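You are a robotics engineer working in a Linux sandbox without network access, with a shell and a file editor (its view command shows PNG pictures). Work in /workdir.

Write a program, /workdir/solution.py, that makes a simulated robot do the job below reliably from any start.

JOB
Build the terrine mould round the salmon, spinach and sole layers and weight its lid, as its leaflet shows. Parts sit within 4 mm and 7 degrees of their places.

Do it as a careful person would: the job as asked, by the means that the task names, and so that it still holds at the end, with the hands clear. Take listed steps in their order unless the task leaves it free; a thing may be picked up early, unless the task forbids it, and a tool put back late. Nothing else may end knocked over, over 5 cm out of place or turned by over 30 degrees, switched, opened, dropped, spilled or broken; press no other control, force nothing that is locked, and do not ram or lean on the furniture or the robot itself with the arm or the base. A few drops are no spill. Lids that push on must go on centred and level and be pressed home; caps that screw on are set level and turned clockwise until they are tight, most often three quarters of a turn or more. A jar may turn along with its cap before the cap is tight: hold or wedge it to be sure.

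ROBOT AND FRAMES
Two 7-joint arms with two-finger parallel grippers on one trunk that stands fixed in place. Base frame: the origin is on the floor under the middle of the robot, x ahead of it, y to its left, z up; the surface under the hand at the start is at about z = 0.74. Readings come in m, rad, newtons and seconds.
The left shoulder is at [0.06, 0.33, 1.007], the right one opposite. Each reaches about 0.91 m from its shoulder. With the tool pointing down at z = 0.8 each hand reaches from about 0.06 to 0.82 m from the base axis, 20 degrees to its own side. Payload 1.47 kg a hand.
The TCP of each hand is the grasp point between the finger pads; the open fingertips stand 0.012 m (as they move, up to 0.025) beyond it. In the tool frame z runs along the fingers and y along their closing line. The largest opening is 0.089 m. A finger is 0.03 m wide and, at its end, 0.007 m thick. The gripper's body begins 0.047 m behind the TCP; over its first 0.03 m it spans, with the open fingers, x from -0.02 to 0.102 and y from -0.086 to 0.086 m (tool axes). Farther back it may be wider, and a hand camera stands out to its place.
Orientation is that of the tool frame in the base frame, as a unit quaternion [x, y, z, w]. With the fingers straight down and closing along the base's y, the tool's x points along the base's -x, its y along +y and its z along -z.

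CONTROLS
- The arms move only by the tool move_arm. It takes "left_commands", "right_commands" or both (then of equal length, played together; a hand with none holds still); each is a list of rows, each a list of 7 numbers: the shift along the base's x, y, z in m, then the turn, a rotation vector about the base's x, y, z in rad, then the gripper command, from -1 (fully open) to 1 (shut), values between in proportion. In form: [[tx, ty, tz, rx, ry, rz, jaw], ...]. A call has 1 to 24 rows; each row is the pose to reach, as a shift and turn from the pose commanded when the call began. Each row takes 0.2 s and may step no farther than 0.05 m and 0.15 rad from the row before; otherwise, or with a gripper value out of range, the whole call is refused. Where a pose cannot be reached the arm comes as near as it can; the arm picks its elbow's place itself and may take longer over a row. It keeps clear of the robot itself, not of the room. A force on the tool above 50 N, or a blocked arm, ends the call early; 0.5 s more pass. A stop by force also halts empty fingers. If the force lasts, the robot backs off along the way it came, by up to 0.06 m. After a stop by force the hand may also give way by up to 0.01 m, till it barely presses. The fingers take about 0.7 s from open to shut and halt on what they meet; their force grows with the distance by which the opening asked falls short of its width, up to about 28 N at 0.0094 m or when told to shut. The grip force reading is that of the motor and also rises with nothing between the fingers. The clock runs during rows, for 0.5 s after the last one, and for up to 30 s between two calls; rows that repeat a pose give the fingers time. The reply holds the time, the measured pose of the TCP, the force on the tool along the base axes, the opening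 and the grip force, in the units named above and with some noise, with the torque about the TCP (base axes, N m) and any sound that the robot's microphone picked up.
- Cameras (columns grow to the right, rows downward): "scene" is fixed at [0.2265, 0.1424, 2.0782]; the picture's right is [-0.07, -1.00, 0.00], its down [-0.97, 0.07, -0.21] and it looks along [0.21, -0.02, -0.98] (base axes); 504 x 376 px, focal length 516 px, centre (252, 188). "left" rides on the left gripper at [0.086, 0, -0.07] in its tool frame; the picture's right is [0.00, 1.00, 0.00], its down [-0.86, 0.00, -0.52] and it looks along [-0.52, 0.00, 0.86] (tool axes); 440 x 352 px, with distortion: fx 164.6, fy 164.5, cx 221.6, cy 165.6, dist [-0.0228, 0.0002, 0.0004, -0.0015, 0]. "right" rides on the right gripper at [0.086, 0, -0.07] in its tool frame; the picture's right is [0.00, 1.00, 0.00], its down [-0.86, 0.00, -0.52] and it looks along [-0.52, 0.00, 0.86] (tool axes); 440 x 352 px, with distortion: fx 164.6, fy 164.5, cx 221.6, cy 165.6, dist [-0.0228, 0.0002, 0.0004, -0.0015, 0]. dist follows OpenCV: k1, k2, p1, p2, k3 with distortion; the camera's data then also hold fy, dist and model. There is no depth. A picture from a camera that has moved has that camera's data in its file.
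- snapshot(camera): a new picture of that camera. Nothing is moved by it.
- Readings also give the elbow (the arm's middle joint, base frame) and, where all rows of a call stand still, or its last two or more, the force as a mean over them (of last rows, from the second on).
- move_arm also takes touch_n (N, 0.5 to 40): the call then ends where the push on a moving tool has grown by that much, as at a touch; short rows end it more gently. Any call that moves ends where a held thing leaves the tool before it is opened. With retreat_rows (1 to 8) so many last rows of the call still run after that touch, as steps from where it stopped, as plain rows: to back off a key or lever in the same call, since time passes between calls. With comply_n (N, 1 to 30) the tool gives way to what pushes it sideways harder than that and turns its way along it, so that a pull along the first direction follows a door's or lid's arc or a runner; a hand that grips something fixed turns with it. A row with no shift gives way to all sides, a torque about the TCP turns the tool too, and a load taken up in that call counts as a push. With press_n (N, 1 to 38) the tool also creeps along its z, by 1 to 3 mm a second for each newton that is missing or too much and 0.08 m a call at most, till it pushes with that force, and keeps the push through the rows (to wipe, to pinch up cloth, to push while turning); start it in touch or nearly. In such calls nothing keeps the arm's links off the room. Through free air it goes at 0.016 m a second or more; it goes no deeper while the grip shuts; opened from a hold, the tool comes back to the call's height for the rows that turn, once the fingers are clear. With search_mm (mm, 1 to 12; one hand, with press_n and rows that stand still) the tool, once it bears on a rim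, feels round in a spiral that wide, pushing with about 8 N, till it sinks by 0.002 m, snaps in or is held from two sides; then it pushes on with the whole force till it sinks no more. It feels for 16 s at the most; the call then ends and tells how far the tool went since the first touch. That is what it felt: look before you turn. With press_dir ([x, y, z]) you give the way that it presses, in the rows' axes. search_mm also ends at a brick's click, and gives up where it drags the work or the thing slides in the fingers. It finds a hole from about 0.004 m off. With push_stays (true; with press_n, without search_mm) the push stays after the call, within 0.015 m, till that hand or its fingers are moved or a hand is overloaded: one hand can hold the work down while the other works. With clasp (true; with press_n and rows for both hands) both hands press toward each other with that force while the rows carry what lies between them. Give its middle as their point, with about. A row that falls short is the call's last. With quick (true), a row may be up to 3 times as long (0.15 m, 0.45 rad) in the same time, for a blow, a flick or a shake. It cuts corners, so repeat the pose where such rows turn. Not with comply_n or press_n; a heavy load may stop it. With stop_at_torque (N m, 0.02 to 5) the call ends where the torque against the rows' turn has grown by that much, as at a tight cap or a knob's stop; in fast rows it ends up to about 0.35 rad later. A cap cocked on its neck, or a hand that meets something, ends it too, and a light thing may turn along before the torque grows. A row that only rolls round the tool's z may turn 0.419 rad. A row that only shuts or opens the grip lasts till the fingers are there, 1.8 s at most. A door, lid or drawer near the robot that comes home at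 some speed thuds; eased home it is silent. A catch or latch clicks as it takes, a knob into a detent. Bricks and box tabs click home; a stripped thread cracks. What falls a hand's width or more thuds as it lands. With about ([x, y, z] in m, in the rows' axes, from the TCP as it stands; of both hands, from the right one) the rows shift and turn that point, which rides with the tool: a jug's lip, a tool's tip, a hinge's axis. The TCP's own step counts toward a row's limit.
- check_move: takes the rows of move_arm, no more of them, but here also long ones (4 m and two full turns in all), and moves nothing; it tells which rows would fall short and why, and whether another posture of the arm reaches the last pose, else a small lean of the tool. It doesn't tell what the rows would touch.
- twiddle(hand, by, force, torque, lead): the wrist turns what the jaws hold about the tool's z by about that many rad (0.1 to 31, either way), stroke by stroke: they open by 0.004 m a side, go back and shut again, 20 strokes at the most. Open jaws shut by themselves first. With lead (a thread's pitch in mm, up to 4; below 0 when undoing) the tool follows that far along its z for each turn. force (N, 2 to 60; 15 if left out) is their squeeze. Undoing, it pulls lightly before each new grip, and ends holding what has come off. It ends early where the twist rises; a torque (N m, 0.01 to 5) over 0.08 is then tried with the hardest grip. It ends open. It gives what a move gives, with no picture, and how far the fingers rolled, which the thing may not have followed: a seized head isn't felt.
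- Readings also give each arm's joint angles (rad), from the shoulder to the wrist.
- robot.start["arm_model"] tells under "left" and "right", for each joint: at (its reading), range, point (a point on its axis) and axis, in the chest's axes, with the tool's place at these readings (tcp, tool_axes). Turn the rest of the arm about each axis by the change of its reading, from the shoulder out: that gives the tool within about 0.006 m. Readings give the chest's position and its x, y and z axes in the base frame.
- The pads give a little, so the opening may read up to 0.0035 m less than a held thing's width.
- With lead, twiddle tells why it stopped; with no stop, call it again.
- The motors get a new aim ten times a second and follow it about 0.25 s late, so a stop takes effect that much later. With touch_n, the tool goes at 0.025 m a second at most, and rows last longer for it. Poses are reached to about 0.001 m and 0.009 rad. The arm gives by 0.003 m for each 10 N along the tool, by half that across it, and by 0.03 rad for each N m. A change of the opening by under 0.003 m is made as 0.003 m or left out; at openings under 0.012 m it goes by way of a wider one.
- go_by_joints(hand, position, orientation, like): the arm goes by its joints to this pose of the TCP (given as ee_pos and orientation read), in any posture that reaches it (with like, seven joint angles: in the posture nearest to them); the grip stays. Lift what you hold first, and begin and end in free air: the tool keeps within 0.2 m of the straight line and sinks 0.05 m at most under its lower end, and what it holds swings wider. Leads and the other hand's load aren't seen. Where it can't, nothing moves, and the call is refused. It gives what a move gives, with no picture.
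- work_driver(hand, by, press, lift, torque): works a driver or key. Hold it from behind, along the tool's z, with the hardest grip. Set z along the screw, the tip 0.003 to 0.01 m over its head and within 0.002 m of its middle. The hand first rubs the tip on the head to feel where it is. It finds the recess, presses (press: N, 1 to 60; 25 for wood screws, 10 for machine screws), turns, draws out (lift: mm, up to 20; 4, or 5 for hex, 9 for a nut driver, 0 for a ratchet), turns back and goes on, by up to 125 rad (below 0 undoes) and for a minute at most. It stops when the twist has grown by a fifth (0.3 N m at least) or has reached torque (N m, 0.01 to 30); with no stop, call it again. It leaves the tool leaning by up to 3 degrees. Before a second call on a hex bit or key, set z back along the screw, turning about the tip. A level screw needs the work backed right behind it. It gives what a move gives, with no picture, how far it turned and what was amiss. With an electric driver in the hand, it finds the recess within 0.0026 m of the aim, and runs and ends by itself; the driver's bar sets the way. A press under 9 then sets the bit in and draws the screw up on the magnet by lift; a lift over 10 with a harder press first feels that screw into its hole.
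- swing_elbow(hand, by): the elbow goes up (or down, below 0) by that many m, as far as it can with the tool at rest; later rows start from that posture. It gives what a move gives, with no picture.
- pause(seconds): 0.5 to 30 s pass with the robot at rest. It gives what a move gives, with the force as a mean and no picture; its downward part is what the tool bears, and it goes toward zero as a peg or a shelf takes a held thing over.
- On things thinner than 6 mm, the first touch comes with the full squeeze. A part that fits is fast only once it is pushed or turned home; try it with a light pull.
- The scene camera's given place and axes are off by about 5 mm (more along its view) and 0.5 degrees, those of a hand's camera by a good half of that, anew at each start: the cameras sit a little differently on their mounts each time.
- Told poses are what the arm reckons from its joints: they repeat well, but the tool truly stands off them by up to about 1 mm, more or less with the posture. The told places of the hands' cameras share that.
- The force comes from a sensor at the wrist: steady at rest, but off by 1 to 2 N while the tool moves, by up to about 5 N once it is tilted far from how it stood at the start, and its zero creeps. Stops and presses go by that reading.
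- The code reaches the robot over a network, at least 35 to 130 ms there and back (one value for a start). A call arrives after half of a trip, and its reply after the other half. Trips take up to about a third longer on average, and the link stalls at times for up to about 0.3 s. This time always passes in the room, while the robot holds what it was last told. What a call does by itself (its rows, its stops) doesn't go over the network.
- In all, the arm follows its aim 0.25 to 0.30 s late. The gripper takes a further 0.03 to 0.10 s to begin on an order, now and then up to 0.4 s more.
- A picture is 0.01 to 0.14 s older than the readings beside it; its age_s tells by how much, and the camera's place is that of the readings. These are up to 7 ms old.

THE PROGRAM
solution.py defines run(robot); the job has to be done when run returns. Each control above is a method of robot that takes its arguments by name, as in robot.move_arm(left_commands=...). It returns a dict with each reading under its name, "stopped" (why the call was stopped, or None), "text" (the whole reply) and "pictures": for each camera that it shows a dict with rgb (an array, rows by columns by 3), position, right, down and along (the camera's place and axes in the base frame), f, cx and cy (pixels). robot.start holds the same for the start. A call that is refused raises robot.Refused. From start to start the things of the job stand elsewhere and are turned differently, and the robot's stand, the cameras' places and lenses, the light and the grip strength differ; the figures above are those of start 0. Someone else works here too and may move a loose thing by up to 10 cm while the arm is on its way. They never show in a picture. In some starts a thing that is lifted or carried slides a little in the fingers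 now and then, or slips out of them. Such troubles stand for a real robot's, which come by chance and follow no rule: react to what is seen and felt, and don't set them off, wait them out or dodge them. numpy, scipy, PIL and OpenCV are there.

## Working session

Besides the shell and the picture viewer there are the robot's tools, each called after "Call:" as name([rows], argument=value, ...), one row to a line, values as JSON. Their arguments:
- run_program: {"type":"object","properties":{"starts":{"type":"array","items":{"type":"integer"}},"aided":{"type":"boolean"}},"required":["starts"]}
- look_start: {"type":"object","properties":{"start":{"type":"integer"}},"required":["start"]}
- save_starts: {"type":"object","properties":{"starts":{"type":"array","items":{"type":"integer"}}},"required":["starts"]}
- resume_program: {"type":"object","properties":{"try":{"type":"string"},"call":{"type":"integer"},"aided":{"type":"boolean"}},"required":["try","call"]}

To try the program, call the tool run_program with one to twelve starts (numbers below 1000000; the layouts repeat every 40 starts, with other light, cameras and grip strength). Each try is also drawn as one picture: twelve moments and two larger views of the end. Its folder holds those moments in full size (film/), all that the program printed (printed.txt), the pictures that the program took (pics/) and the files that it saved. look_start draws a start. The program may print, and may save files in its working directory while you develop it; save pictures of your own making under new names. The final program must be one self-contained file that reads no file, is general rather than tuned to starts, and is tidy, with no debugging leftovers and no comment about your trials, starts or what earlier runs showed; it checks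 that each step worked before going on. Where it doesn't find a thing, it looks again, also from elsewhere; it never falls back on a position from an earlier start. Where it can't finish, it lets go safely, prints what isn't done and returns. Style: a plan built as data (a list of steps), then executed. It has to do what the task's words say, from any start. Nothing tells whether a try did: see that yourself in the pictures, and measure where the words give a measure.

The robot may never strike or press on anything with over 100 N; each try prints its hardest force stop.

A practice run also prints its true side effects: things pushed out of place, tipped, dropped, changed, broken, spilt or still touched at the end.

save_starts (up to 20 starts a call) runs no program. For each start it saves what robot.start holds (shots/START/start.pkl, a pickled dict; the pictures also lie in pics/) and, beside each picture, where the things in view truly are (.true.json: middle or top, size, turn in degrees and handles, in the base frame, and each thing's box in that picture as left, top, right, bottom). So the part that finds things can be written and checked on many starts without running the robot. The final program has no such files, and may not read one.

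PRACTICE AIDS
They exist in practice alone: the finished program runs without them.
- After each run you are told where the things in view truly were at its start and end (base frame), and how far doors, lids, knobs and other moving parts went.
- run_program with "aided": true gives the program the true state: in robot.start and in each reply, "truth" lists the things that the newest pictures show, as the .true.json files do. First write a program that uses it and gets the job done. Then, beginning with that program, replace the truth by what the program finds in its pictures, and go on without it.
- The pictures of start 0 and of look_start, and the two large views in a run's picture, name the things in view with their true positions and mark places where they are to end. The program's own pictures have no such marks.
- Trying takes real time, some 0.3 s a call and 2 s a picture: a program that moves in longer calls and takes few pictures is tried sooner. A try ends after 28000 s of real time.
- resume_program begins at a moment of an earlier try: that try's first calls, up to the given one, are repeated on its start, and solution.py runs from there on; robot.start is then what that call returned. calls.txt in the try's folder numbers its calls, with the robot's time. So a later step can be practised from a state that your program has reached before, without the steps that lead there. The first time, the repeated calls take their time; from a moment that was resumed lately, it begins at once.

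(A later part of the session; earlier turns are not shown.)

Call:
run_program(starts=[310,311,312,313,314,315,316,317], aided=true)

```text
start 310: the program ran to its end; ended at 361 s after 181 calls; force stops 0; side effects: none; picture: runs/052_start310/film.png
truly, at the start (base frame, m): mould base middle [0.655, -0.019, 0.749], turned -86.0 degrees; long wall middle [0.61, 0.261, 0.785], turned -84.0 degrees; end wall middle [0.558, 0.301, 0.785], turned -84.0 degrees; wall clamp middle [0.466, 0.29, 0.749], turned -152.0 degrees; long wall middle [0.658, 0.266, 0.785], turned -84.0 degrees; end wall middle [0.567, 0.211, 0.785], turned -84.0 degrees; wall clamp middle [0.746, 0.14, 0.757], turned -53.0 degrees; salmon layer middle [0.566, -0.278, 0.752], turned -92.0 degrees; spinach layer middle [0.644, -0.281, 0.752], turned -92.0 degrees; sole layer middle [0.488, -0.275, 0.752], turned -92.0 degrees; press lid middle [0.473, -0.05, 0.759], turned -65.0 degrees; press weight middle [0.755, -0.102, 0.755], turned 0.0 degrees; press weight middle [0.551, 0.069, 0.755], turned -150.0 degrees; fillet tray middle [0.566, -0.278, 0.744], turned -92.0 degrees; draining rack middle [0.586, 0.259, 0.75], turned -84.0 degrees; wire rack middle [0.506, 0.49, 0.755], turned -90.0 degrees
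truly, at the end (base frame, m): mould base middle [0.655, -0.019, 0.749], turned -86.0 degrees; long wall middle [0.626, -0.021, 0.785], turned 94.0 degrees; end wall middle [0.557, 0.301, 0.785], turned -84.0 degrees; wall clamp middle [0.466, 0.29, 0.749], turned -152.0 degrees; long wall middle [0.684, -0.017, 0.785], turned 94.0 degrees; end wall middle [0.567, 0.211, 0.785], turned -84.0 degrees; wall clamp middle [0.746, 0.14, 0.757], turned -53.0 degrees; sole layer middle [0.654, -0.018, 0.8], turned -84.0 degrees; press lid middle [0.473, -0.05, 0.759], turned -65.0 degrees; press weight middle [0.755, -0.102, 0.755], turned 0.0 degrees; press weight middle [0.551, 0.069, 0.755], turned -150.0 degrees; wire rack middle [0.506, 0.49, 0.755], turned -90.0 degrees; wood chip cup middle [0.474, 0.637, 0.75], turned -90.0 degrees; spirit burner middle [0.556, 0.637, 0.758], turned -90.0 degrees; fillet tray middle [0.566, -0.278, 0.744], turned -92.0 degrees; drip plate middle [0.666, 0.495, 0.757], turned -90.0 degrees
1.5 -2.1 1.7 | 0.4 | 0.1 -0.5 The mould is built.

start 311: the program ran to its end; ended at 348 s after 180 calls; force stops 0; side effects: none; picture: runs/052_start311/film.png
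truly, at the start (base frame, m): mould base middle [0.588, -0.034, 0.749], turned -87.0 degrees; long wall middle [0.559, 0.233, 0.785], turned -93.0 degrees; end wall middle [0.514, 0.281, 0.785], turned -93.0 degrees; wall clamp middle [0.69, 0.167, 0.757], turned -31.0 degrees; long wall middle [0.607, 0.23, 0.785], turned -93.0 degrees; end wall middle [0.509, 0.191, 0.785], turned -93.0 degrees; wall clamp middle [0.384, 0.171, 0.757], turned -130.0 degrees; salmon layer middle [0.598, -0.269, 0.752], turned -97.0 degrees; spinach layer middle [0.675, -0.278, 0.752], turned -97.0 degrees; sole layer middle [0.52, -0.26, 0.752], turned -97.0 degrees; press lid middle [0.418, 0.025, 0.759], turned -68.0 degrees; press weight middle [0.715, 0.066, 0.755], turned 24.0 degrees; press weight middle [0.728, -0.068, 0.755], turned -125.0 degrees; wood chip cup middle [0.424, 0.637, 0.75], turned -90.0 degrees; spirit burner middle [0.506, 0.637, 0.758], turned -90.0 degrees; sardine middle [0.433, 0.773, 0.752], turned -90.0 degrees
truly, at the end (base frame, m): mould base middle [0.588, -0.034, 0.749], turned -87.0 degrees; long wall middle [0.559, -0.036, 0.785], turned 93.0 degrees; end wall middle [0.514, 0.281, 0.785], turned -93.0 degrees; wall clamp middle [0.69, 0.167, 0.757], turned -31.0 degrees; long wall middle [0.617, -0.033, 0.785], turned -87.0 degrees; end wall middle [0.509, 0.191, 0.785], turned -93.0 degrees; wall clamp middle [0.384, 0.171, 0.757], turned -130.0 degrees; salmon layer middle [0.588, -0.034, 0.766], turned -86.0 degrees; spinach layer middle [0.588, -0.034, 0.783], turned 94.0 degrees; sole layer middle [0.587, -0.034, 0.8], turned -86.0 degrees; press lid middle [0.418, 0.025, 0.759], turned -68.0 degrees; press weight middle [0.715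, 0.066, 0.755], turned 24.0 degrees; press weight middle [0.728, -0.068, 0.755], turned -125.0 degrees; drip plate middle [0.616, 0.495, 0.757], turned -90.0 degrees; draining rack middle [0.535, 0.234, 0.75], turned -93.0 degrees; fillet tray middle [0.598, -0.269, 0.744], turned -97.0 degrees
1.5 -2.1 1.7 | -1.1 | -0.7 1.3 The mould is built.

start 312: the program ran to its end; ended at 347 s after 180 calls; force stops 0; side effects: none; picture: runs/052_start312/film.png
truly, at the start (base frame, m): mould base middle [0.542, -0.092, 0.749], turned -87.0 degrees; long wall middle [0.533, 0.173, 0.785], turned -84.0 degrees; end wall middle [0.481, 0.213, 0.785], turned -84.0 degrees; wall clamp middle [0.336, 0.154, 0.757], turned 132.0 degrees; long wall middle [0.581, 0.177, 0.785], turned -84.0 degrees; end wall middle [0.489, 0.123, 0.785], turned -84.0 degrees; wall clamp middle [0.645, -0.105, 0.757], turned 158.0 degrees; salmon layer middle [0.478, -0.316, 0.752], turned -92.0 degrees; spinach layer middle [0.556, -0.319, 0.752], turned -92.0 degrees; sole layer middle [0.4, -0.312, 0.752], turned -92.0 degrees; press lid middle [0.417, -0.077, 0.759], turned 72.0 degrees; press weight middle [0.666, -0.223, 0.755], turned 70.0 degrees; press weight middle [0.756, 0.104, 0.755], turned 13.0 degrees; fillet tray middle [0.478, -0.316, 0.744], turned -92.0 degrees; draining rack middle [0.509, 0.17, 0.75], turned -84.0 degrees
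truly, at the end (base frame, m): mould base middle [0.542, -0.092, 0.749], turned -87.0 degrees; long wall middle [0.513, -0.094, 0.785], turned 93.0 degrees; end wall middle [0.481, 0.213, 0.785], turned -84.0 degrees; wall clamp middle [0.336, 0.154, 0.757], turned 132.0 degrees; long wall middle [0.571, -0.09, 0.785], turned -87.0 degrees; end wall middle [0.489, 0.123, 0.785], turned -84.0 degrees; wall clamp middle [0.645, -0.105, 0.757], turned 158.0 degrees; salmon layer middle [0.542, -0.092, 0.766], turned -87.0 degrees; spinach layer middle [0.542, -0.092, 0.783], turned -87.0 degrees; sole layer middle [0.543, -0.092, 0.8], turned -86.0 degrees; press lid middle [0.417, -0.077, 0.759], turned 72.0 degrees; press weight middle [0.666, -0.223, 0.755], turned 70.0 degrees; press weight middle [0.756, 0.104, 0.755], turned 13.0 degrees; wire rack middle [0.406, 0.44, 0.755], turned -90.0 degrees; wood chip cup middle [0.374, 0.587, 0.75], turned -90.0 degrees; spirit burner middle [0.456, 0.587, 0.758], turned -90.0 degrees
-0.2 -1.1 1.1 | 0.5 | 0.4 -0.0 The mould is built.

start 313: the program ran to its end; ended at 1732 s after 807 calls; force stops 0; side effects: none; picture: runs/052_start313/film.png
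truly, at the start (base frame, m): mould base middle [0.657, -0.145, 0.749], turned -40.0 degrees; long wall middle [0.62, 0.115, 0.785], turned -90.0 degrees; end wall middle [0.572, 0.16, 0.785], turned -90.0 degrees; wall clamp middle [0.727, 0.169, 0.757], turned -7.0 degrees; long wall middle [0.668, 0.115, 0.785], turned -90.0 degrees; end wall middle [0.572, 0.07, 0.785], turned -90.0 degrees; wall clamp middle [0.45, -0.017, 0.757], turned -37.0 degrees; salmon layer middle [0.675, -0.365, 0.752], turned -90.0 degrees; spinach layer middle [0.753, -0.364, 0.752], turned -90.0 degrees; sole layer middle [0.597, -0.365, 0.752], turned -90.0 degrees; press lid middle [0.472, -0.138, 0.759], turned 62.0 degrees; press weight middle [0.754, 0.07, 0.755], turned -146.0 degrees; press weight middle [0.743, 0.004, 0.755], turned -109.0 degrees; draining rack middle [0.596, 0.115, 0.75], turned -90.0 degrees; fillet tray middle [0.675, -0.365, 0.744], turned -90.0 degrees; wire rack middle [0.506, 0.39, 0.755], turned -90.0 degrees
truly, at the end (base frame, m): mould base middle [0.657, -0.144, 0.749], turned -40.0 degrees; long wall middle [0.678, -0.119, 0.785], turned 140.0 degrees; end wall middle [0.572, 0.16, 0.785], turned -90.0 degrees; wall clamp middle [0.727, 0.169, 0.757], turned -7.0 degrees; long wall middle [0.638, -0.166, 0.785], turned 140.0 degrees; end wall middle [0.572, 0.07, 0.785], turned -90.0 degrees; wall clamp middle [0.45, -0.017, 0.757], turned -37.0 degrees; spinach layer middle [0.659, -0.141, 0.783], turned -39.0 degrees; sole layer middle [0.662, -0.139, 0.8], turned -40.0 degrees; press lid middle [0.472, -0.138, 0.759], turned 62.0 degrees; press weight middle [0.754, 0.07, 0.755], turned -146.0 degrees; press weight middle [0.743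, 0.004, 0.755], turned -109.0 degrees; wood chip cup middle [0.474, 0.537, 0.75], turned -90.0 degrees; wire rack middle [0.506, 0.39, 0.755], turned -90.0 degrees; spirit burner middle [0.556, 0.537, 0.758], turned -90.0 degrees; sardine middle [0.483, 0.673, 0.752], turned -90.0 degrees
-1.7 2.1 -1.5 | -0.5 | 3.3 1.6 Once more: the mould is not where it was
| 0.5 5.3 Once more: the mould is not where it was
Once more: the long wall has slid to the fingertips
Once more: the long wall does not go in
Once more: the long wall is not in the fingers
Once more: the long wall does not go in
Once more: the long wall does not go in
Stopped, as the long wall does not get to its place. Not done: long wall

start 314: the program ran to its end; ended at 352 s after 186 calls; force stops 0; side effects: none; picture: runs/052_start314/film.png
truly, at the start (base frame, m): mould base middle [0.534, 0.002, 0.749], turned -88.0 degrees; long wall middle [0.589, 0.262, 0.785], turned -100.0 degrees; end wall middle [0.55, 0.315, 0.785], turned -100.0 degrees; wall clamp middle [0.407, 0.324, 0.757], turned -32.0 degrees; long wall middle [0.636, 0.254, 0.785], turned -100.0 degrees; end wall middle [0.534, 0.227, 0.785], turned -100.0 degrees; wall clamp middle [0.419, 0.127, 0.757], turned -175.0 degrees; salmon layer middle [0.518, -0.227, 0.752], turned -87.0 degrees; spinach layer middle [0.596, -0.223, 0.752], turned -87.0 degrees; sole layer middle [0.44, -0.23, 0.752], turned -87.0 degrees; press lid middle [0.396, -0.011, 0.759], turned -141.0 degrees; press weight middle [0.683, 0.056, 0.755], turned -124.0 degrees; press weight middle [0.66, -0.012, 0.755], turned -173.0 degrees; fillet tray middle [0.518, -0.227, 0.744], turned -87.0 degrees; draining rack middle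 [0.565, 0.267, 0.75], turned -100.0 degrees
truly, at the end (base frame, m): mould base middle [0.534, 0.002, 0.749], turned -88.0 degrees; long wall middle [0.563, 0.003, 0.785], turned -88.0 degrees; end wall middle [0.55, 0.315, 0.785], turned -100.0 degrees; wall clamp middle [0.407, 0.324, 0.757], turned -32.0 degrees; long wall middle [0.504, 0.001, 0.785], turned 92.0 degrees; end wall middle [0.534, 0.227, 0.785], turned -100.0 degrees; wall clamp middle [0.419, 0.127, 0.757], turned -175.0 degrees; sole layer middle [0.533, 0.002, 0.8], turned -87.0 degrees; press lid middle [0.396, -0.011, 0.759], turned -141.0 degrees; press weight middle [0.683, 0.056, 0.755], turned -124.0 degrees; press weight middle [0.66, -0.012, 0.755], turned -173.0 degrees; wire rack middle [0.406, 0.54, 0.755], turned -90.0 degrees; drip plate middle [0.566, 0.545, 0.757], turned -90.0 degrees; spirit burner middle [0.456, 0.687, 0.758], turned -90.0 degrees; press ram middle [0.561, -0.678, 0.789], turned -90.0 degrees; draining rack middle [0.565, 0.267, 0.75], turned -100.0 degrees
-0.6 0.7 1.5 | 1.1 | 1.1 -1.0 The mould is built.

start 315: the program ran to its end; ended at 341 s after 179 calls; force stops 0; side effects: none; picture: runs/052_start315/film.png
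truly, at the start (base frame, m): mould base middle [0.499, -0.14, 0.749], turned -88.0 degrees; long wall middle [0.491, 0.103, 0.785], turned -87.0 degrees; end wall middle [0.441, 0.145, 0.785], turned -87.0 degrees; wall clamp middle [0.409, 0.238, 0.757], turned 106.0 degrees; long wall middle [0.539, 0.105, 0.785], turned -87.0 degrees; end wall middle [0.446, 0.055, 0.785], turned -87.0 degrees; wall clamp middle [0.349, 0.053, 0.761], turned 130.0 degrees; salmon layer middle [0.532, -0.377, 0.752], turned -88.0 degrees; spinach layer middle [0.61, -0.374, 0.752], turned -88.0 degrees; sole layer middle [0.454, -0.38, 0.752], turned -88.0 degrees; press lid middle [0.366, -0.189, 0.759], turned -76.0 degrees; press weight middle [0.7, -0.176, 0.755], turned 170.0 degrees; press weight middle [0.59, -0.043, 0.755], turned -84.0 degrees; draining rack middle [0.467, 0.101, 0.75], turned -87.0 degrees; fillet tray middle [0.532, -0.377, 0.744], turned -88.0 degrees; wire rack middle [0.406, 0.39, 0.755], turned -90.0 degrees
truly, at the end (base frame, m): mould base middle [0.499, -0.14, 0.749], turned -88.0 degrees; long wall middle [0.47, -0.141, 0.785], turned 91.0 degrees; end wall middle [0.441, 0.145, 0.785], turned -87.0 degrees; wall clamp middle [0.409, 0.238, 0.757], turned 106.0 degrees; long wall middle [0.528, -0.14, 0.785], turned -88.0 degrees; end wall middle [0.446, 0.055, 0.785], turned -87.0 degrees; wall clamp middle [0.349, 0.053, 0.761], turned 130.0 degrees; salmon layer middle [0.498, -0.14, 0.766], turned -88.0 degrees; spinach layer middle [0.499, -0.14, 0.783], turned -88.0 degrees; sole layer middle [0.498, -0.14, 0.8], turned -87.0 degrees; press lid middle [0.366, -0.189, 0.759], turned -76.0 degrees; press weight middle [0.7, -0.176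, 0.755], turned 170.0 degrees; press weight middle [0.59, -0.043, 0.755], turned -84.0 degrees; wood chip cup middle [0.374, 0.537, 0.75], turned -90.0 degrees; wire rack middle [0.406, 0.39, 0.755], turned -90.0 degrees; spirit burner middle [0.456, 0.537, 0.758], turned -90.0 degrees
0.9 0.9 2.1 | -0.6 | -0.5 0.8 The mould is built.

start 316: the program ran to its end; ended at 551 s after 293 calls; force stops 0; side effects: none; picture: runs/052_start316/film.png
truly, at the start (base frame, m): mould base middle [0.609, -0.024, 0.749], turned -92.0 degrees; long wall middle [0.648, 0.24, 0.785], turned -92.0 degrees; end wall middle [0.602, 0.287, 0.785], turned -92.0 degrees; wall clamp middle [0.466, 0.104, 0.757], turned -29.0 degrees; long wall middle [0.696, 0.239, 0.785], turned -92.0 degrees; end wall middle [0.599, 0.197, 0.785], turned -92.0 degrees; wall clamp middle [0.463, 0.245, 0.757], turned -164.0 degrees; salmon layer middle [0.654, -0.258, 0.752], turned -85.0 degrees; spinach layer middle [0.731, -0.251, 0.752], turned -85.0 degrees; sole layer middle [0.576, -0.265, 0.752], turned -85.0 degrees; press lid middle [0.481, -0.037, 0.759], turned 91.0 degrees; press weight middle [0.809, 0.152, 0.755], turned 13.0 degrees; press weight middle [0.706, -0.113, 0.755], turned -114.0 degrees; draining rack middle [0.624, 0.241, 0.75], turned -92.0 degrees
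truly, at the end (base frame, m): mould base middle [0.609, -0.024, 0.749], turned -92.0 degrees; long wall middle [0.58, -0.023, 0.785], turned 88.0 degrees; end wall middle [0.602, 0.287, 0.785], turned -92.0 degrees; wall clamp middle [0.466, 0.104, 0.757], turned -29.0 degrees; long wall middle [0.64, -0.025, 0.785], turned -92.0 degrees; end wall middle [0.599, 0.197, 0.785], turned -92.0 degrees; wall clamp middle [0.463, 0.245, 0.757], turned -164.0 degrees; sole layer middle [0.608, -0.028, 0.8], turned -91.0 degrees; press lid middle [0.481, -0.037, 0.759], turned 91.0 degrees; press weight middle [0.809, 0.152, 0.755], turned 13.0 degrees; press weight middle [0.706, -0.113, 0.755], turned -114.0 degrees; wire rack middle [0.506, 0.49, 0.755], turned -90.0 degrees; wood chip cup middle [0.474, 0.637, 0.75], turned -90.0 degrees; spirit burner middle [0.556, 0.637, 0.758], turned -90.0 degrees; drip plate middle [0.666, 0.495, 0.757], turned -90.0 degrees; sardine middle [0.483, 0.773, 0.752], turned -90.0 degrees
0.9 -0.8 -2.2 | 0.5 | 4.5 2.1 | 0.8 3.0 | 4.6 0.1 | 0.6 3.9 The mould is built.

start 317: the program ran to its end; ended at 462 s after 254 calls; force stops 0; side effects: none; picture: runs/052_start317/film.png
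truly, at the start (base frame, m): mould base middle [0.649, 0.039, 0.749], turned -88.0 degrees; long wall middle [0.62, 0.265, 0.785], turned -90.0 degrees; end wall middle [0.572, 0.31, 0.785], turned -90.0 degrees; wall clamp middle [0.438, 0.149, 0.757], turned 168.0 degrees; long wall middle [0.668, 0.265, 0.785], turned -90.0 degrees; end wall middle [0.572, 0.22, 0.785], turned -90.0 degrees; wall clamp middle [0.741, 0.166, 0.757], turned 163.0 degrees; salmon layer middle [0.566, -0.208, 0.752], turned -81.0 degrees; spinach layer middle [0.643, -0.196, 0.752], turned -81.0 degrees; sole layer middle [0.489, -0.22, 0.752], turned -81.0 degrees; press lid middle [0.53, 0.027, 0.759], turned 110.0 degrees; press weight middle [0.77, -0.103, 0.755], turned -95.0 degrees; press weight middle [0.773, 0.02, 0.755], turned -29.0 degrees; fillet tray middle [0.566, -0.208, 0.744], turned -81.0 degrees; draining rack middle [0.596, 0.265, 0.75], turned -90.0 degrees
truly, at the end (base frame, m): mould base middle [0.649, 0.039, 0.749], turned -88.0 degrees; long wall middle [0.62, 0.038, 0.785], turned 92.0 degrees; end wall middle [0.572, 0.31, 0.785], turned -90.0 degrees; wall clamp middle [0.438, 0.149, 0.757], turned 168.0 degrees; long wall middle [0.678, 0.04, 0.785], turned -88.0 degrees; end wall middle [0.572, 0.22, 0.785], turned -90.0 degrees; wall clamp middle [0.741, 0.166, 0.757], turned 163.0 degrees; sole layer middle [0.648, 0.039, 0.8], turned -87.0 degrees; press lid middle [0.53, 0.027, 0.759], turned 110.0 degrees; press weight middle [0.77, -0.103, 0.755], turned -95.0 degrees; press weight middle [0.773, 0.02, 0.755], turned -29.0 degrees; wire rack middle [0.506, 0.54, 0.755], turned -90.0 degrees; wood chip cup middle [0.474, 0.687, 0.75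], turned -90.0 degrees; spirit burner middle [0.556, 0.687, 0.758], turned -90.0 degrees; draining rack middle [0.596, 0.265, 0.75], turned -90.0 degrees; drip plate middle [0.666, 0.545, 0.757], turned -90.0 degrees
1.8 -0.1 -2.0 | -1.3 | 2.8 0.1 | 0.3 3.9 | 0.3 -0.1 The mould is built.
```

```bash
cd /workdir; cp /tmp/final_050.py solution.py; ls runs/052_start313 | head -20; wc -l runs/052_start313/log.txt; cut -c1-170 runs/052_start313/log.txt | sed -n 1,400p | grep -n -v "^$" | tail -n +30 | head -120
```

```text
calls.txt
film
film.png
log.txt
pics
printed.txt
rec.pkl
solution.py
1355 runs/052_start313/log.txt
30:  off [-0.3 -0.3 -0.7] [-3 -2 -1]
31:  look 8 fit# 0
32:calibrate right [ 656.1 -144.8  739.8] 0.78 [-1.1  1.3  2.8] [0.9 0.1 1.7]
33:  move r 4 [ 610.3 -163.2  945.2] err [0.2 0.3 0.7] [-1 -2  0] F [ 0.  -0.2 -0.3] w 89.0/0.0 t 54.7 
34:  joints r [ 360. -460. 1000.] err [-0.9  0.7 -0.2] q [-0.2 -0.5 -0.1  2.4 -0.1  1.2 -2.5] t 59.3 
35:  move l 2 [ 359.7  460.4 1000.2] err [-0.1 -0.3 -0.4] [0 0 0] F [ 0.3  0.2 -0.2] w 89.0/0.0 t 60.3 
36:  joints l [618.  -54.8 945. ] err [-0.6 -0.7 -0.3] q [ 0.4  0.9  0.4  0.9 -0.3  1.4 -2.5] t 62.8 
37:  move l 3 [618.  -54.8 885. ] err [0.1 1.2 0.1] [ 2 -2 -1] F [ 0.   0.2 -0.3] w 89.0/0.2 t 64.0 
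38:  off [0.3 1.2 0.3] [ 1 -3 -3]
39:  look 9 fit# 5
40:  move l 17 [ 568.6 -100.3  885. ] err [0.2 0.2 0.4] [-2  1  2] F [ 0.3  0.3 -0.4] w 89.0/0.0 t 68.1 
41:  off [-0.1  0.1  0.3] [-3  1  1]
42:  look 10 fit# 5
43:  move l 17 [ 567.4 -120.4  885. ] err [ 0.6  0.  -0.1] [-5  3  3] F [ 0.   0.1 -0.1] w 89.0/0.1 t 72.3 
44:  off [ 0.4  0.1 -0.3] [-5  3  0]
45:  look 11 fit# 5
46:calibrate left [ 656.2 -145.   739.9] 0.86 [2.5 0.1 0.1] [ 0.7 -1.2 -1. ]
47:locate tray [ 674.1 -365.5  743.6] tilt 0 90 0.43
48:locate salmon layer [ 674.  -366.4  753. ] tilt 0 90 0.61
49:locate spinach layer [ 752.8 -365.7  752.7] tilt 0 90 0.57
50:locate sole layer [ 596.6 -366.8  752.7] tilt 0 90 0.49
51:locate rack [596.2 115.6 749.9] tilt 0 -90 0.44
52:rack [596.1 115.2 739.9] -90 0.7273019639556854
53:locate clamp [727.1 169.3 756.3] tilt 0 83 0.68
54:locate clamp [448.8 -16.9 758.1] tilt 1 53 0.63
55:locate weight [753.8  70.  754.9] tilt 0 0 0.67
56:locate weight [742.4   3.6 754.7] tilt 0 15 0.65
57:locate lid [ 471.1 -138.4  759.3] tilt 0 62 0.61
59:CHOOSE salmon layer [ 674.  -366.4  744.5] [ 0.  0. 18.] right cost 0.1 tilt 0 depth 14.5 room 13 0 lean 0.0 at [ 0.  0. 17.]
60:  move l 4 [ 567.7 -120.3  945.1] err [-0.6  0.4  0.2] [-1  1  1] F [-0.1  0.2 -0.3] w 89.0/0.1 t 103.8 
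61:  joints l [ 360.  460. 1000.] err [-0.9  0.7  0.2] q [-0.2 -0.5 -0.1  2.4 -0.1  1.2 -2.5] t 108.5 
62:  move r 2 [ 359.1 -459.3  999.8] err [ 0.1  0.  -0.1] [0 0 0] F [-0.2 -0.3 -0.3] w 60.8/0.1 t 109.9 
63:  joints r [ 599.  -366.4  945. ] err [-0.8  0.7  0.2] q [-0.1  0.2  0.   1.8 -0.   1.1 -0.1] t 113.4 
64:  move r 5 [ 599.  -366.4  829.8] err [ 0.2 -0.2 -0.9] [-2  4 -6] F [-0.1 -0.3 -0.1] w 60.8/0.1 t 115.0 
65:  off [ 0.2 -0.2 -0.8] [-2  3 -5]
66:  look 12 fit# 48
67:sight salmon layer [ 674.4 -365.   744.5] [ 0.4  1.4 -0. ] [ 0.  -0.1  3.6] 0.99
68:  move r 15 [ 674.4 -365.   829.8] err [ 0.6 -0.2  0.9] [ 1 -4  0] F [ 0.  -0.2 -0.2] w 60.8/0.1 t 118.8 
69:  move r 5 [ 674.4 -365.   790.3] err [ 0.3 -0.2  0.2] [ 1 -4  3] F [-0.1 -0.1  0.2] w 60.8/0.0 t 121.2 
70:  off [ 0.7 -0.3  0.3] [ 0 -4  1]
71:  look 13 fit# 54
72:sight salmon layer [ 674.4 -364.9  744.4] [-0.   0.1 -0. ] [-0.7 -0.1 -0.4] 0.91
73:  move r 7 [ 674.4 -364.9  772.8] err [-0.6 -0.2 -0.4] [ 1 -4  3] F [ 0.3 -0.4 -0.1] w 60.8/0.2 t 123.6 
74:  move r 4 [ 674.4 -364.9  769.8] err [-0.7 -0.1 -0.4] [ 1 -4  3] F [ 0.1 -0.3 -0.1] w 60.8/0.0 t 125.0 
75:  move r 2 [ 674.4 -364.9  769.8] err [-0.3 -0.4  1.1] [ 1 -4  3] F [-0.7 -0.3  2.6] w 46.4/5.5 t 126.2 
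76:  off [-0.3 -0.5  0.8] [ 0 -5  2]
77:  look 14 fit# 56
78:slip [ 0.5 -0.3 -0.8] [ 5.3 -0.2 -2.1] w 46.4/5.5
79:  move r 4 [ 674.2 -365.3  790.4] err [ 0.   0.2 -0.4] [1 0 1] F [ 0.  -0.4 -0.8] w 46.4/5.5 t 127.7 
80:  move r 2 [ 674.2 -365.3  811.9] err [-0.2  0.1 -0.3] [ 1  3 -1] F [ 0.3 -0.1 -1.2] w 46.4/5.9 t 128.7 
81:  move r 20 [ 664.2 -236.   811.7] err [-0.   0.  -0.4] [-6 -4 -6] F [ 0.1 -0.2 -1.3] w 46.1/5.5 t 133.3 
82:  move r 15 [ 657.3 -145.4  811.5] err [-0.4  0.4 -1.2] [ 1 -3 -1] F [ 0.3 -0.5 -1.1] w 46.1/5.6 t 136.8 
83:  move r 2 [ 657.3 -145.4  808. ] err [-0.1  0.6 -0.9] [ 1 -3 -3] F [-0.1 -0.3 -1.1] w 46.1/5.7 t 137.8 
84:  off [ 0.2  0.4 -0.8] [ 0 -2 -3]
85:  look 15 fit# 56
86:load salmon layer 0.0 0.63/0.45
87:mould [ 656.1 -144.9  739.8] [ 0.1 -0.1 -0. ] [ 1.4  0.8 -8.9] 0.64
88:  move r 6 [ 657.3 -145.2  790. ] err [ 0.2 -0.2 -0.4] [ 3 -3 -3] F [ 0.1 -0.3 -1.2] w 46.1/6.0 t 140.0 
89:  off [-0.3 -0.2 -0.4] [ 2 -2 -3]
90:  look 16 fit# 57
91:load salmon layer 0.5 0.61/0.43
92:mould [ 655.9 -144.9  740.1] [0.2 0.2 0.2] [-0.1  0.3  2.4] 0.74
93:  move r 3 [ 657.  -145.2  787.3] err [ 0.1 -0.1  0.3] [ 3 -3  4] F [ 0.  -0.1 -1. ] w 46.1/5.2 t 141.6 
94:entry 0 (0, 0) None height 3.3
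95:  move r 10 [ 657.  -145.2  781.3] err [-0.  -0.1  3.6] [ 3 -3  4] F [ 0.4 -0.2  0. ] w 46.4/5.7 t 143.3 stopped in row 6 (right hand): TOUCH; the 
96:seat True height 0.6
97:  move r 2 [ 657.  -145.2  784.8] err [-0.  -0.1 -0. ] [ 3 -3  4] F [ 0.1 -0.6  0.1] w 60.2/0.0 t 144.7 
98:  move r 5 [ 657.  -145.3  809.8] err [-0.8  0.1  0.1] [ 3 -3  4] F [ 0.2 -0.4 -0.4] w 60.2/0.1 t 146.3 
99:  move r 3 [ 656.8 -145.4  844.8] err [-0.2 -0.3 -0.1] [ 3 -3  4] F [ 0.  -0.4 -0.2] w 60.2/0.1 t 147.4 
101:CHOOSE spinach layer [ 752.8 -365.7  744.2] [ 0.  0. 35.] right cost 3.8 tilt 0 depth 14.5 room 13 0 lean 0.0 at [ 0.  0. 17.]
102:  move r 2 [ 656.8 -145.4  844.8] err [-0.3 -0.2 -0.2] [ 3 -3  4] F [ 0.2 -0.3  0.1] w 60.2/0.0 t 150.4 
103:  move r 6 [ 656.8 -145.4  945.2] err [-0.1  0.3  0.3] [ 3 -3  4] F [ 0.  -0.3 -0.2] w 60.2/0.0 t 152.2 
104:  joints r [ 677.8 -365.5  945. ] err [-0.8 -0.3  0.4] q [-0.1  0.5  0.   1.4 -0.   1.2 -0. ] t 155.2 
105:  move r 5 [ 677.8 -365.5  829.5] err [-0.1  0.1 -0.8] [2 2 4] F [ 0.  -0.3 -0.1] w 60.2/0.0 t 156.8 
106:  off [ 0.  -0.  -0.5] [0 1 2]
107:  look 17 fit# 58
108:sight spinach layer [ 752.6 -365.7  743.9] [-0.2  0.1 -0.2] [0.1 0.1 8.5] 0.72
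109:  move r 15 [ 752.6 -365.7  829.5] err [-0.2  0.6  0.4] [-3  3 -2] F [ 0.1 -0.2  0. ] w 60.2/0.1 t 160.8 
110:  move r 5 [ 752.6 -365.7  789.8] err [-0.2  0.2  0.1] [-3  3 -2] F [-0.2 -0.5  0.3] w 60.2/0.0 t 163.2 
111:  off [-0.1  0.5 -0.1] [-4  3 -1]
112:  look 18 fit# 64
113:sight spinach layer [ 752.5 -365.6  744. ] [-0.1  0.1  0.1] [1.  0.2 0.6] 0.72
114:  move r 7 [ 752.5 -365.6  772.4] err [0.5 0.5 0.4] [-4  2 -3] F [ 0.1 -0.7 -0.1] w 60.2/0.2 t 165.4 
115:  move r 3 [ 752.5 -365.6  769.4] err [ 0.4  0.4 -0.5] [-4  2 -3] F [ 0.1 -0.3 -0.1] w 60.2/0.1 t 166.6 
116:  move r 2 [ 752.5 -365.6  769.4] err [0.3 0.  0.3] [ 5  3 -3] F [-0.2 -0.4  0.4] w 46.4/6.0 t 167.8 
117:  off [0.7 0.  0. ] [ 4  2 -3]
118:  look 19 fit# 66
119:slip [-0.1  0.7 -0. ] [-2.   3.6  2.7] w 46.4/6.0
120:  move r 4 [ 753.  -365.6  789.4] err [-0.1  0.3 -0.3] [ 2  4 -1] F [ 0.6 -0.3 -1.7] w 46.4/5.0 t 169.2 
121:  move r 3 [ 753.  -365.6  825. ] err [-0.  -0.1  0.3] [ 2  1 -1] F [ 0.  -0.4 -1.5] w 46.4/5.9 t 170.4 
122:  move r 10 [ 654.7 -143.   824.6] err [ 0.  -0.1 -0.2] [-1 -5 -1] F [ 0.  -0.3 -1.2] w 46.4/6.0 t 173.1 
123:  off [-0.1 -0.1 -0.3] [-3 -5  0]
124:  look 20 fit# 66
125:load spinach layer 0.0 0.63/0.34
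126:mould [ 656.3 -145.3  739.9] [-0.6  0.  -0.2] [ 0.1 -0.7  0.1] 0.65
127:  move r 6 [ 655.1 -143.4  806.3] err [-0.7  0.5 -0.3] [-1 -5 -1] F [ 0.  -0.5 -1. ] w 46.4/5.3 t 175.2 
128:  off [-0.6  0.3 -0.1] [-3 -5 -1]
129:  look 21 fit# 67
130:load spinach layer 0.0 0.72/0.36
131:mould [ 656.3 -145.2  740.2] [ 0.  -0.1  0.3] [ 0.1 -0.   1.7] 0.61
132:  move r 3 [ 655.2 -143.3  803.6] err [ 0.  -0.4  0.2] [7 5 7] F [ 0.3 -0.4 -1.3] w 46.4/5.5 t 176.7 
133:entry 0 (0, 0) None height 3.2
134:  move r 10 [ 655.2 -143.3  797.6] err [ 0.4 -0.3  2.9] [4 3 7] F [-0.2 -0.3  0. ] w 46.4/5.7 t 178.6 stopped in row 7 (right hand): TOUCH; the 
135:seat True height -0.1
136:  move r 2 [ 655.2 -143.3  800.5] err [ 0.4 -0.3  0.1] [4 3 7] F [-0.1 -0.4  0. ] w 60.2/0.0 t 179.8 
137:  move r 5 [ 655.3 -143.4  825.5] err [ 0.6 -0.1  0.3] [4 3 7] F [ 0.  -0.2  0. ] w 60.2/0.1 t 181.4 
138:  move r 3 [ 655.4 -143.5  860.5] err [0.4 0.2 0.2] [4 3 7] F [ 0.2 -0.3 -0.1] w 60.2/0.0 t 182.6 
140:CHOOSE sole layer [ 596.6 -366.8  744.2] [ 0.  0. 52.] right cost 0.0 tilt 0 depth 14.5 room 13 0 lean 0.0 at [ 0.  0. 17.]
141:  move r 2 [ 655.4 -143.5  860.5] err [0.5 0.2 0. ] [4 3 7] F [ 0.3 -0.2 -0.1] w 60.2/0.1 t 184.4 
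142:  move r 5 [ 655.4 -143.5  945. ] err [0.6 0.1 0.7] [4 2 7] F [ 0.1 -0.3  0. ] w 60.2/0.0 t 186.0 
143:  joints r [ 521.6 -367.   945. ] err [-0.5 -0.5  0. ] q [ 0.   0.  -0.1  2.1 -0.   1.  -0.1] t 188.1 
144:  move r 5 [ 521.6 -367.   829.5] err [ 0.1  0.4 -0.4] [-2  0  3] F [ 0.2 -0.3 -0.1] w 60.2/0.0 t 189.7 
145:  off [ 0.1  0.9 -0.5] [-2  0  1]
146:  look 22 fit# 68
147:sight sole layer [ 596.7 -365.4  744.5] [0.2 1.4 0.3] [-0.1 -0.   0.6] 1.0
148:  move r 15 [ 596.7 -365.4  829.5] err [0.1 0.5 0.4] [ 4 -1 -6] F [ 0.2 -0.2 -0.1] w 60.2/0.0 t 193.7 
149:  move r 5 [ 596.7 -365.4  790.3] err [0.1 0.5 0.3] [ 4 -1 -4] F [ 0.1 -0.5 -0.4] w 60.2/0.1 t 196.0 
150:  off [-0.1  0.2  0.3] [ 2 -2 -4]
151:  look 23 fit# 74
152:sight sole layer [ 596.7 -365.3  744.5] [-0.   0.1  0. ] [-1.3  0.1 -0. ] 0.99
```

View /workdir/runs/052_start313/film.png

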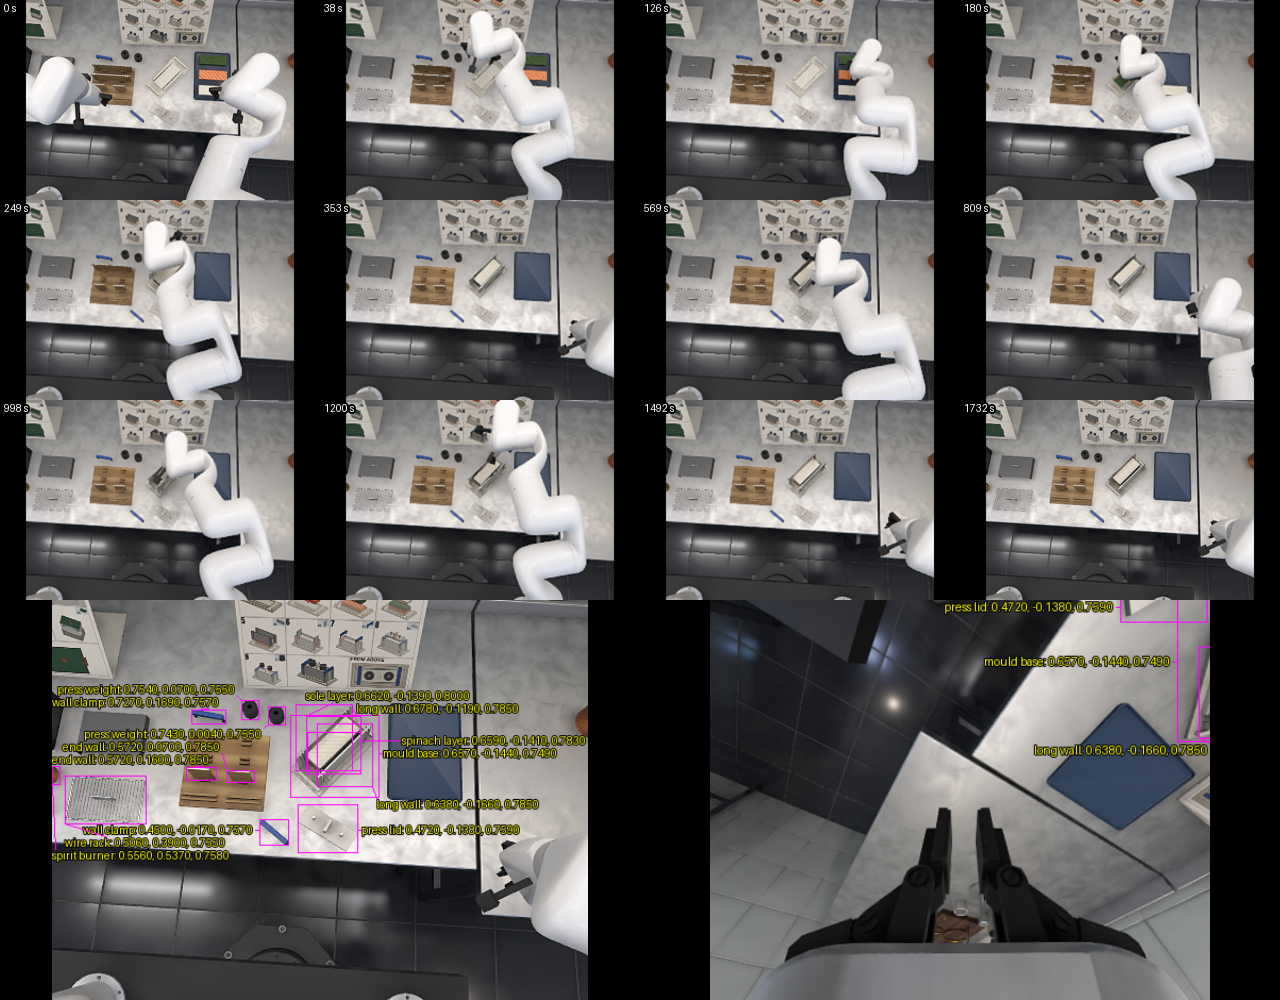

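```bash
cd /workdir && grep -v -E "^  (move|joints|off|look)" runs/052_start313/log.txt | grep -v "^$" | cut -c1-150 | sed -n 46,175p
```

```text
sight long wall [620.4 114.9 748.2] [-0.1 -0.1  0.1] [-0.1 -0.6 -0.9] 0.7
slip [-0.6  0.  -0.4] [ 0.2 -1.9 -0.9] w 3.8/26.2
load long wall -0.5 0.65/0.47
mould [ 657.3 -145.3  739.7] [-0.7 -0.5 -0.1] [0.3 0.3 1.9] 0.64
load long wall -0.5 0.66/0.46
mould [ 657.3 -144.9  739.9] [ 0.3 -0.3  0.1] [-0.4  0.3  0.9] 0.49
entry 61 (0, 0) False height 15.7
load long wall -0.5 0.69/0.48
mould [ 656.4 -145.2  739.9] [0.5 0.8 0. ] [ 0.2 -0.6 -2.4] 0.65
load long wall -0.5 0.66/0.48
mould [ 656.6 -145.   739.7] [ 0.  -0.3 -0.2] [0.2 0.2 0.6] 0.65
entry 10 (0, 0) None height 7.5
seat True height 7.3
mould [ 657.  -144.9  740.3] [-0.3 -0.4  0.5] [-0.4 -0.7 -2.1] 0.54
INSPECT long wall 0.7 [-0.2 -0.7  0.2  5.9] top -0.5 0.0 1.23/0.63
CHOOSE long wall [668.  115.1 748.1] [ 0.  29.1  8. ] left cost 2.8 tilt 20 depth 17 room 20.0 0.0 lean 0.0 at [ 0.  0. 74.]
sight long wall [667.4 115.1 748. ] [-0.6  0.  -0.1] [0.2 2.3 1.3] 0.85
sight long wall [667.1 115.1 747.6] [-0.3 -0.1 -0.3] [1.  2.6 1. ] 0.86
slip [ 0.3 -0.1 -0.5] [-2.   2.3 -3.2] w 3.8/25.7
load long wall -2.0 0.67/0.66
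mould [ 656.3 -145.5  740.1] [ 0.1  0.9 -0.2] [ 0.   0.9 15.8] 0.65
load long wall 1.0 0.67/0.66
mould [ 655.8 -145.6  740.2] [0.3 0.4 0.1] [ 0.1 -0.3 -0.9] 0.61
entry 61 (0, 0) False height 16.2
load long wall 2.0 0.73/0.57
mould [ 655.7 -144.9  740.3] [ 0.6 -0.4  0.2] [-0.   0.3 -4.7] 0.61
load long wall 2.0 0.68/0.60
mould [ 655.2 -144.6  740.8] [0.6 0.1 0.5] [ 0.5  0.8 -6.6] 0.55
entry 10 (0, 0) None height 6.5
seat True height 4.4
mould [ 656.  -144.5  740.2] [-0.6 -0.6 -0.6] [-1.4  0.4 -3. ] 0.54
INSPECT long wall 0.8 [ 0.6  0.7 -0.1 12.7] top 1.6 -1.0 1.00/0.84
INSPECT long wall 0.69 [ 0.1  0.1 -0.1 42.9] top 3.3 0.0 0.91/0.81
CHOOSE long wall [ 675.  -122.3  748.1] [  0.  -29.1   8. ] right cost 22.2 tilt 0 depth 11 room 20.0 0.0 lean 0.0 at [ 0.  0. 74.]
sight long wall [ 675.2 -122.   748.1] [0.3 0.3 0. ] [17.2 -9.6 -3.3] 0.81
sight long wall [ 675.2 -121.7  747.9] [-0.   0.2 -0.2] [-2.4 -0.6  1.2] 0.76
slip [-0.4 -0.3  0.1] [ 2.8 -1.8  2.7] w 3.8/26.2
load long wall 0.0 0.48/0.44
mould [ 655.7 -143.7  739.8] [ 0.8 -0.5 -0.4] [ 1.2 -1.6 24.4] 0.54
load long wall 0.5 0.57/0.55
mould [ 655.8 -144.1  739.6] [-0.3  0.3 -0.2] [ 0.4  0.7 -2.2] 0.49
entry 61 (0, 0) False height 15.8
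load long wall 0.5 0.62/0.52
mould [ 655.7 -144.1  740.2] [0.1 0.  0.6] [-0.6 -0.6 -0.6] 0.46
load long wall 0.5 0.56/0.52
mould [ 655.4 -144.3  739.9] [ 0.   0.3 -0.3] [-0.2  0.5 -3. ] 0.39
TROUBLE the mould is not where it was
mould [ 655.5 -145.2  740. ] [-0.6  1.  -0.2] [ -0.    0.1 -26.6] 0.51
locate long wall [ 677.9 -121.3  794.6] tilt 0 132 0.43
locate sole layer [ 652.7 -146.3  800.2] tilt 0 137 0.39
PUSH 1.5707963267948966 excess 5.7 cost inf
CHOOSE long wall [ 677.9 -121.3  757.6] [  0.  -29.1   8. ] right cost 1.0 tilt 0 depth 17 room 20.0 0.0 lean 0.0 at [ 0.  0. 74.]
sight long wall [ 677.1 -121.   757.4] [-0.8  0.2 -0.2] [ 0.1 -3.4 -1.1] 0.85
sight long wall [ 677.  -120.9  757.3] [-0.1  0.1 -0. ] [5.4 6.5 0.4] 0.71
slip [ 0.6  0.3 -0.3] [ 3.6 -2.1 -1.5] w 3.8/26.0
load long wall 0.5 0.62/0.52
mould [ 655.8 -144.4  740.3] [ 0.3 -0.8  0.3] [-0.4 -0.2  2.1] 0.61
load long wall 2.0 0.68/0.45
mould [ 655.9 -144.6  740.4] [-0.1  0.1  0.1] [-0.5  0.6 -1.8] 0.65
entry 61 (0, 0) False height 16.0
load long wall 0.0 0.69/0.56
mould [ 655.8 -145.1  740.8] [-0.3  0.4  0.4] [-0.2  0.1 -0.5] 0.58
load long wall 0.0 0.67/0.51
mould [ 655.8 -144.5  740.6] [ 0.3 -0.4 -0.3] [ 0.7 -0.9 -0.6] 0.51
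entry 10 (0, 0) None height 6.6
seat False height 6.1
mould [ 656.  -144.4  740.2] [-0.  -0.2 -0.4] [-0.6 -0.2  0. ] 0.53
INSPECT long wall 0.65 [0.7 0.6 0.4 6.3] top 0.5 0.0 1.16/0.79
INSPECT long wall 0.69 [-0.1  0.2  0.4 68.2] top 5.3 -12.0 1.02/0.95
PUSH 1.5707963267948966 excess 5.7 cost inf
CHOOSE long wall [ 637.  -166.8  748.6] [ 0.  29.1  8. ] right cost 21.8 tilt 0 depth 11 room 20.0 0.0 lean 0.0 at [ 0.  0. 74.]
sight long wall [ 637.1 -166.3  748.5] [ 0.1  0.5 -0.1] [-3.9  0.4 -7.8] 0.75
sight long wall [ 637.3 -166.3  748.4] [ 0.2 -0.1 -0.1] [5.4 2.1 1.9] 0.71
slip [-0.1  0.2 -0.5] [ 0.1  1.5 -0.4] w 3.8/26.0
load long wall -0.5 0.55/0.48
mould [ 657.1 -143.3  740.4] [-0.1 -1.5  0.2] [1.3 1.1 4.6] 0.57
load long wall -0.5 0.55/0.50
mould [ 656.9 -143.8  740.4] [-0.2  0.5 -0. ] [0.4 0.3 7. ] 0.52
entry 61 (0, 0) False height 16.2
load long wall 0.0 0.58/0.47
mould [ 657.1 -143.3  740.4] [ 0.1 -0.5  0. ] [-0.  -0.4 -5.1] 0.5
load long wall 0.0 0.59/0.45
mould [ 656.7 -143.4  740.1] [ 0.3  0.3 -0.4] [-0.3  0.3 -1.9] 0.4
entry 10 (0, 0) None height 6.5
seat True height -0.0
mould [ 657.8 -142.4  740.3] [-0.2 -1.4  0.3] [-0.1 -0.1  1.4] 0.38
TROUBLE the mould is not where it was
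mould [ 658.4 -142.3  740.1] [-0.6 -1.9  0. ] [ 2.3  0.3 -2.2] 0.43
locate long wall [ 637.4 -166.7  784.3] tilt 0 140 0.47
locate sole layer [ 654.9 -143.3  800. ] tilt 0 138 0.37
PUSH 1.5707963267948966 excess 5.0 cost inf
CHOOSE long wall [ 637.4 -166.8  747.3] [ 0.  29.1  8. ] right cost 22.1 tilt 0 depth 11 room 20.0 0.0 lean 0.0 at [ 0.  0. 74.]
sight long wall [ 641.  -162.8  747.2] [ 3.6  4.  -0.1] [ 10.9 -10.6   0.6] 0.73
sight long wall [ 641.4 -162.2  746.9] [ 0.4  0.6 -0.3] [18.2  8.5  0.5] 0.49
slip [ 0.5 -2.2 -0.1] [-9.4 -0.8  0.5] w 4.5/26.7
TROUBLE the long wall has slid to the fingertips
mould [ 658.9 -142.   739.5] [-0.1 -0.6 -0.6] [-0.9  0.1 -2. ] 0.41
locate long wall [ 637.6 -167.1  784.5] tilt 0 140 0.43
locate long wall [ 511.3 -404.6  746.2] tilt 90 90 0.11
locate long wall [ 515.5 -409.8  755.7] tilt 89 90 0.16
locate sole layer [ 656.6 -141.6  800. ] tilt 0 139 0.41
CHOOSE long wall [ 637.6 -167.3  747.5] [ 0.  29.1  8. ] right cost 22.3 tilt 0 depth 11 room 20.0 0.0 lean 0.0 at [ 0.  0. 74.]
sight long wall [ 638.7 -167.   747.2] [ 1.1  0.3 -0.3] [ 3.5 -7.  -0.3] 0.83
sight long wall [ 638.7 -167.   747.2] [ 0.1 -0.  -0.1] [-6.4 -8.4 -0.5] 0.75
slip [ 0.2 -0.3 -0.1] [ 1.9  0.6 -0.9] w 3.8/26.0
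load long wall -0.5 0.59/0.43
mould [ 658.3 -141.2  740.2] [ 0.9 -0.2  0.7] [-1.8 -1.3 -0.9] 0.53
load long wall -0.5 0.61/0.43
mould [ 658.8 -141.2  740.2] [-0.4 -0.3  0. ] [0.2 0.7 0.4] 0.51
entry 61 (0, 0) True height 26.9
load long wall -0.5 0.60/0.44
mould [ 658.6 -141.3  740.2] [ 0.1  0.1 -0. ] [-0.  -0.2  0.7] 0.46
entry 61 (0, 0) True height 27.3
load long wall -0.5 0.59/0.44
mould [ 658.6 -141.2  740.1] [ 0.  -0.  -0.1] [-0.2 -0.3 -1. ] 0.47
entry 61 (0.7, 0) True height 27.2
load long wall -0.5 0.61/0.44
mould [ 658.5 -141.5  740.3] [-0.1  0.2  0.2] [0.2 0.1 0. ] 0.51
entry 61 (-0.7, 0) True height 26.3
load long wall -0.5 0.61/0.43
mould [ 658.5 -141.2  740.1] [ 0.2 -0.1 -0.2] [ 0.1  0.1 -0.4] 0.49
entry 61 (0, 0.7) True height 27.1
load long wall -0.5 0.57/0.45
mould [ 658.4 -141.4  739.8] [-0.1  0.2 -0.3] [-0.4 -0.2  0.4] 0.48
entry 61 (0, -0.7) True height 27.6
load long wall -0.5 0.58/0.45
mould [ 658.  -141.8  739.8] [-0.   0.5 -0. ] [-0.   0.2 -1.2] 0.49
entry 61 (1.5, 0) True height 27.4
load long wall -0.5 0.61/0.46
mould [ 657.7 -141.9  739.9] [0.2 0.3 0.1] [ 0.  -0.4 -0.4] 0.47
```

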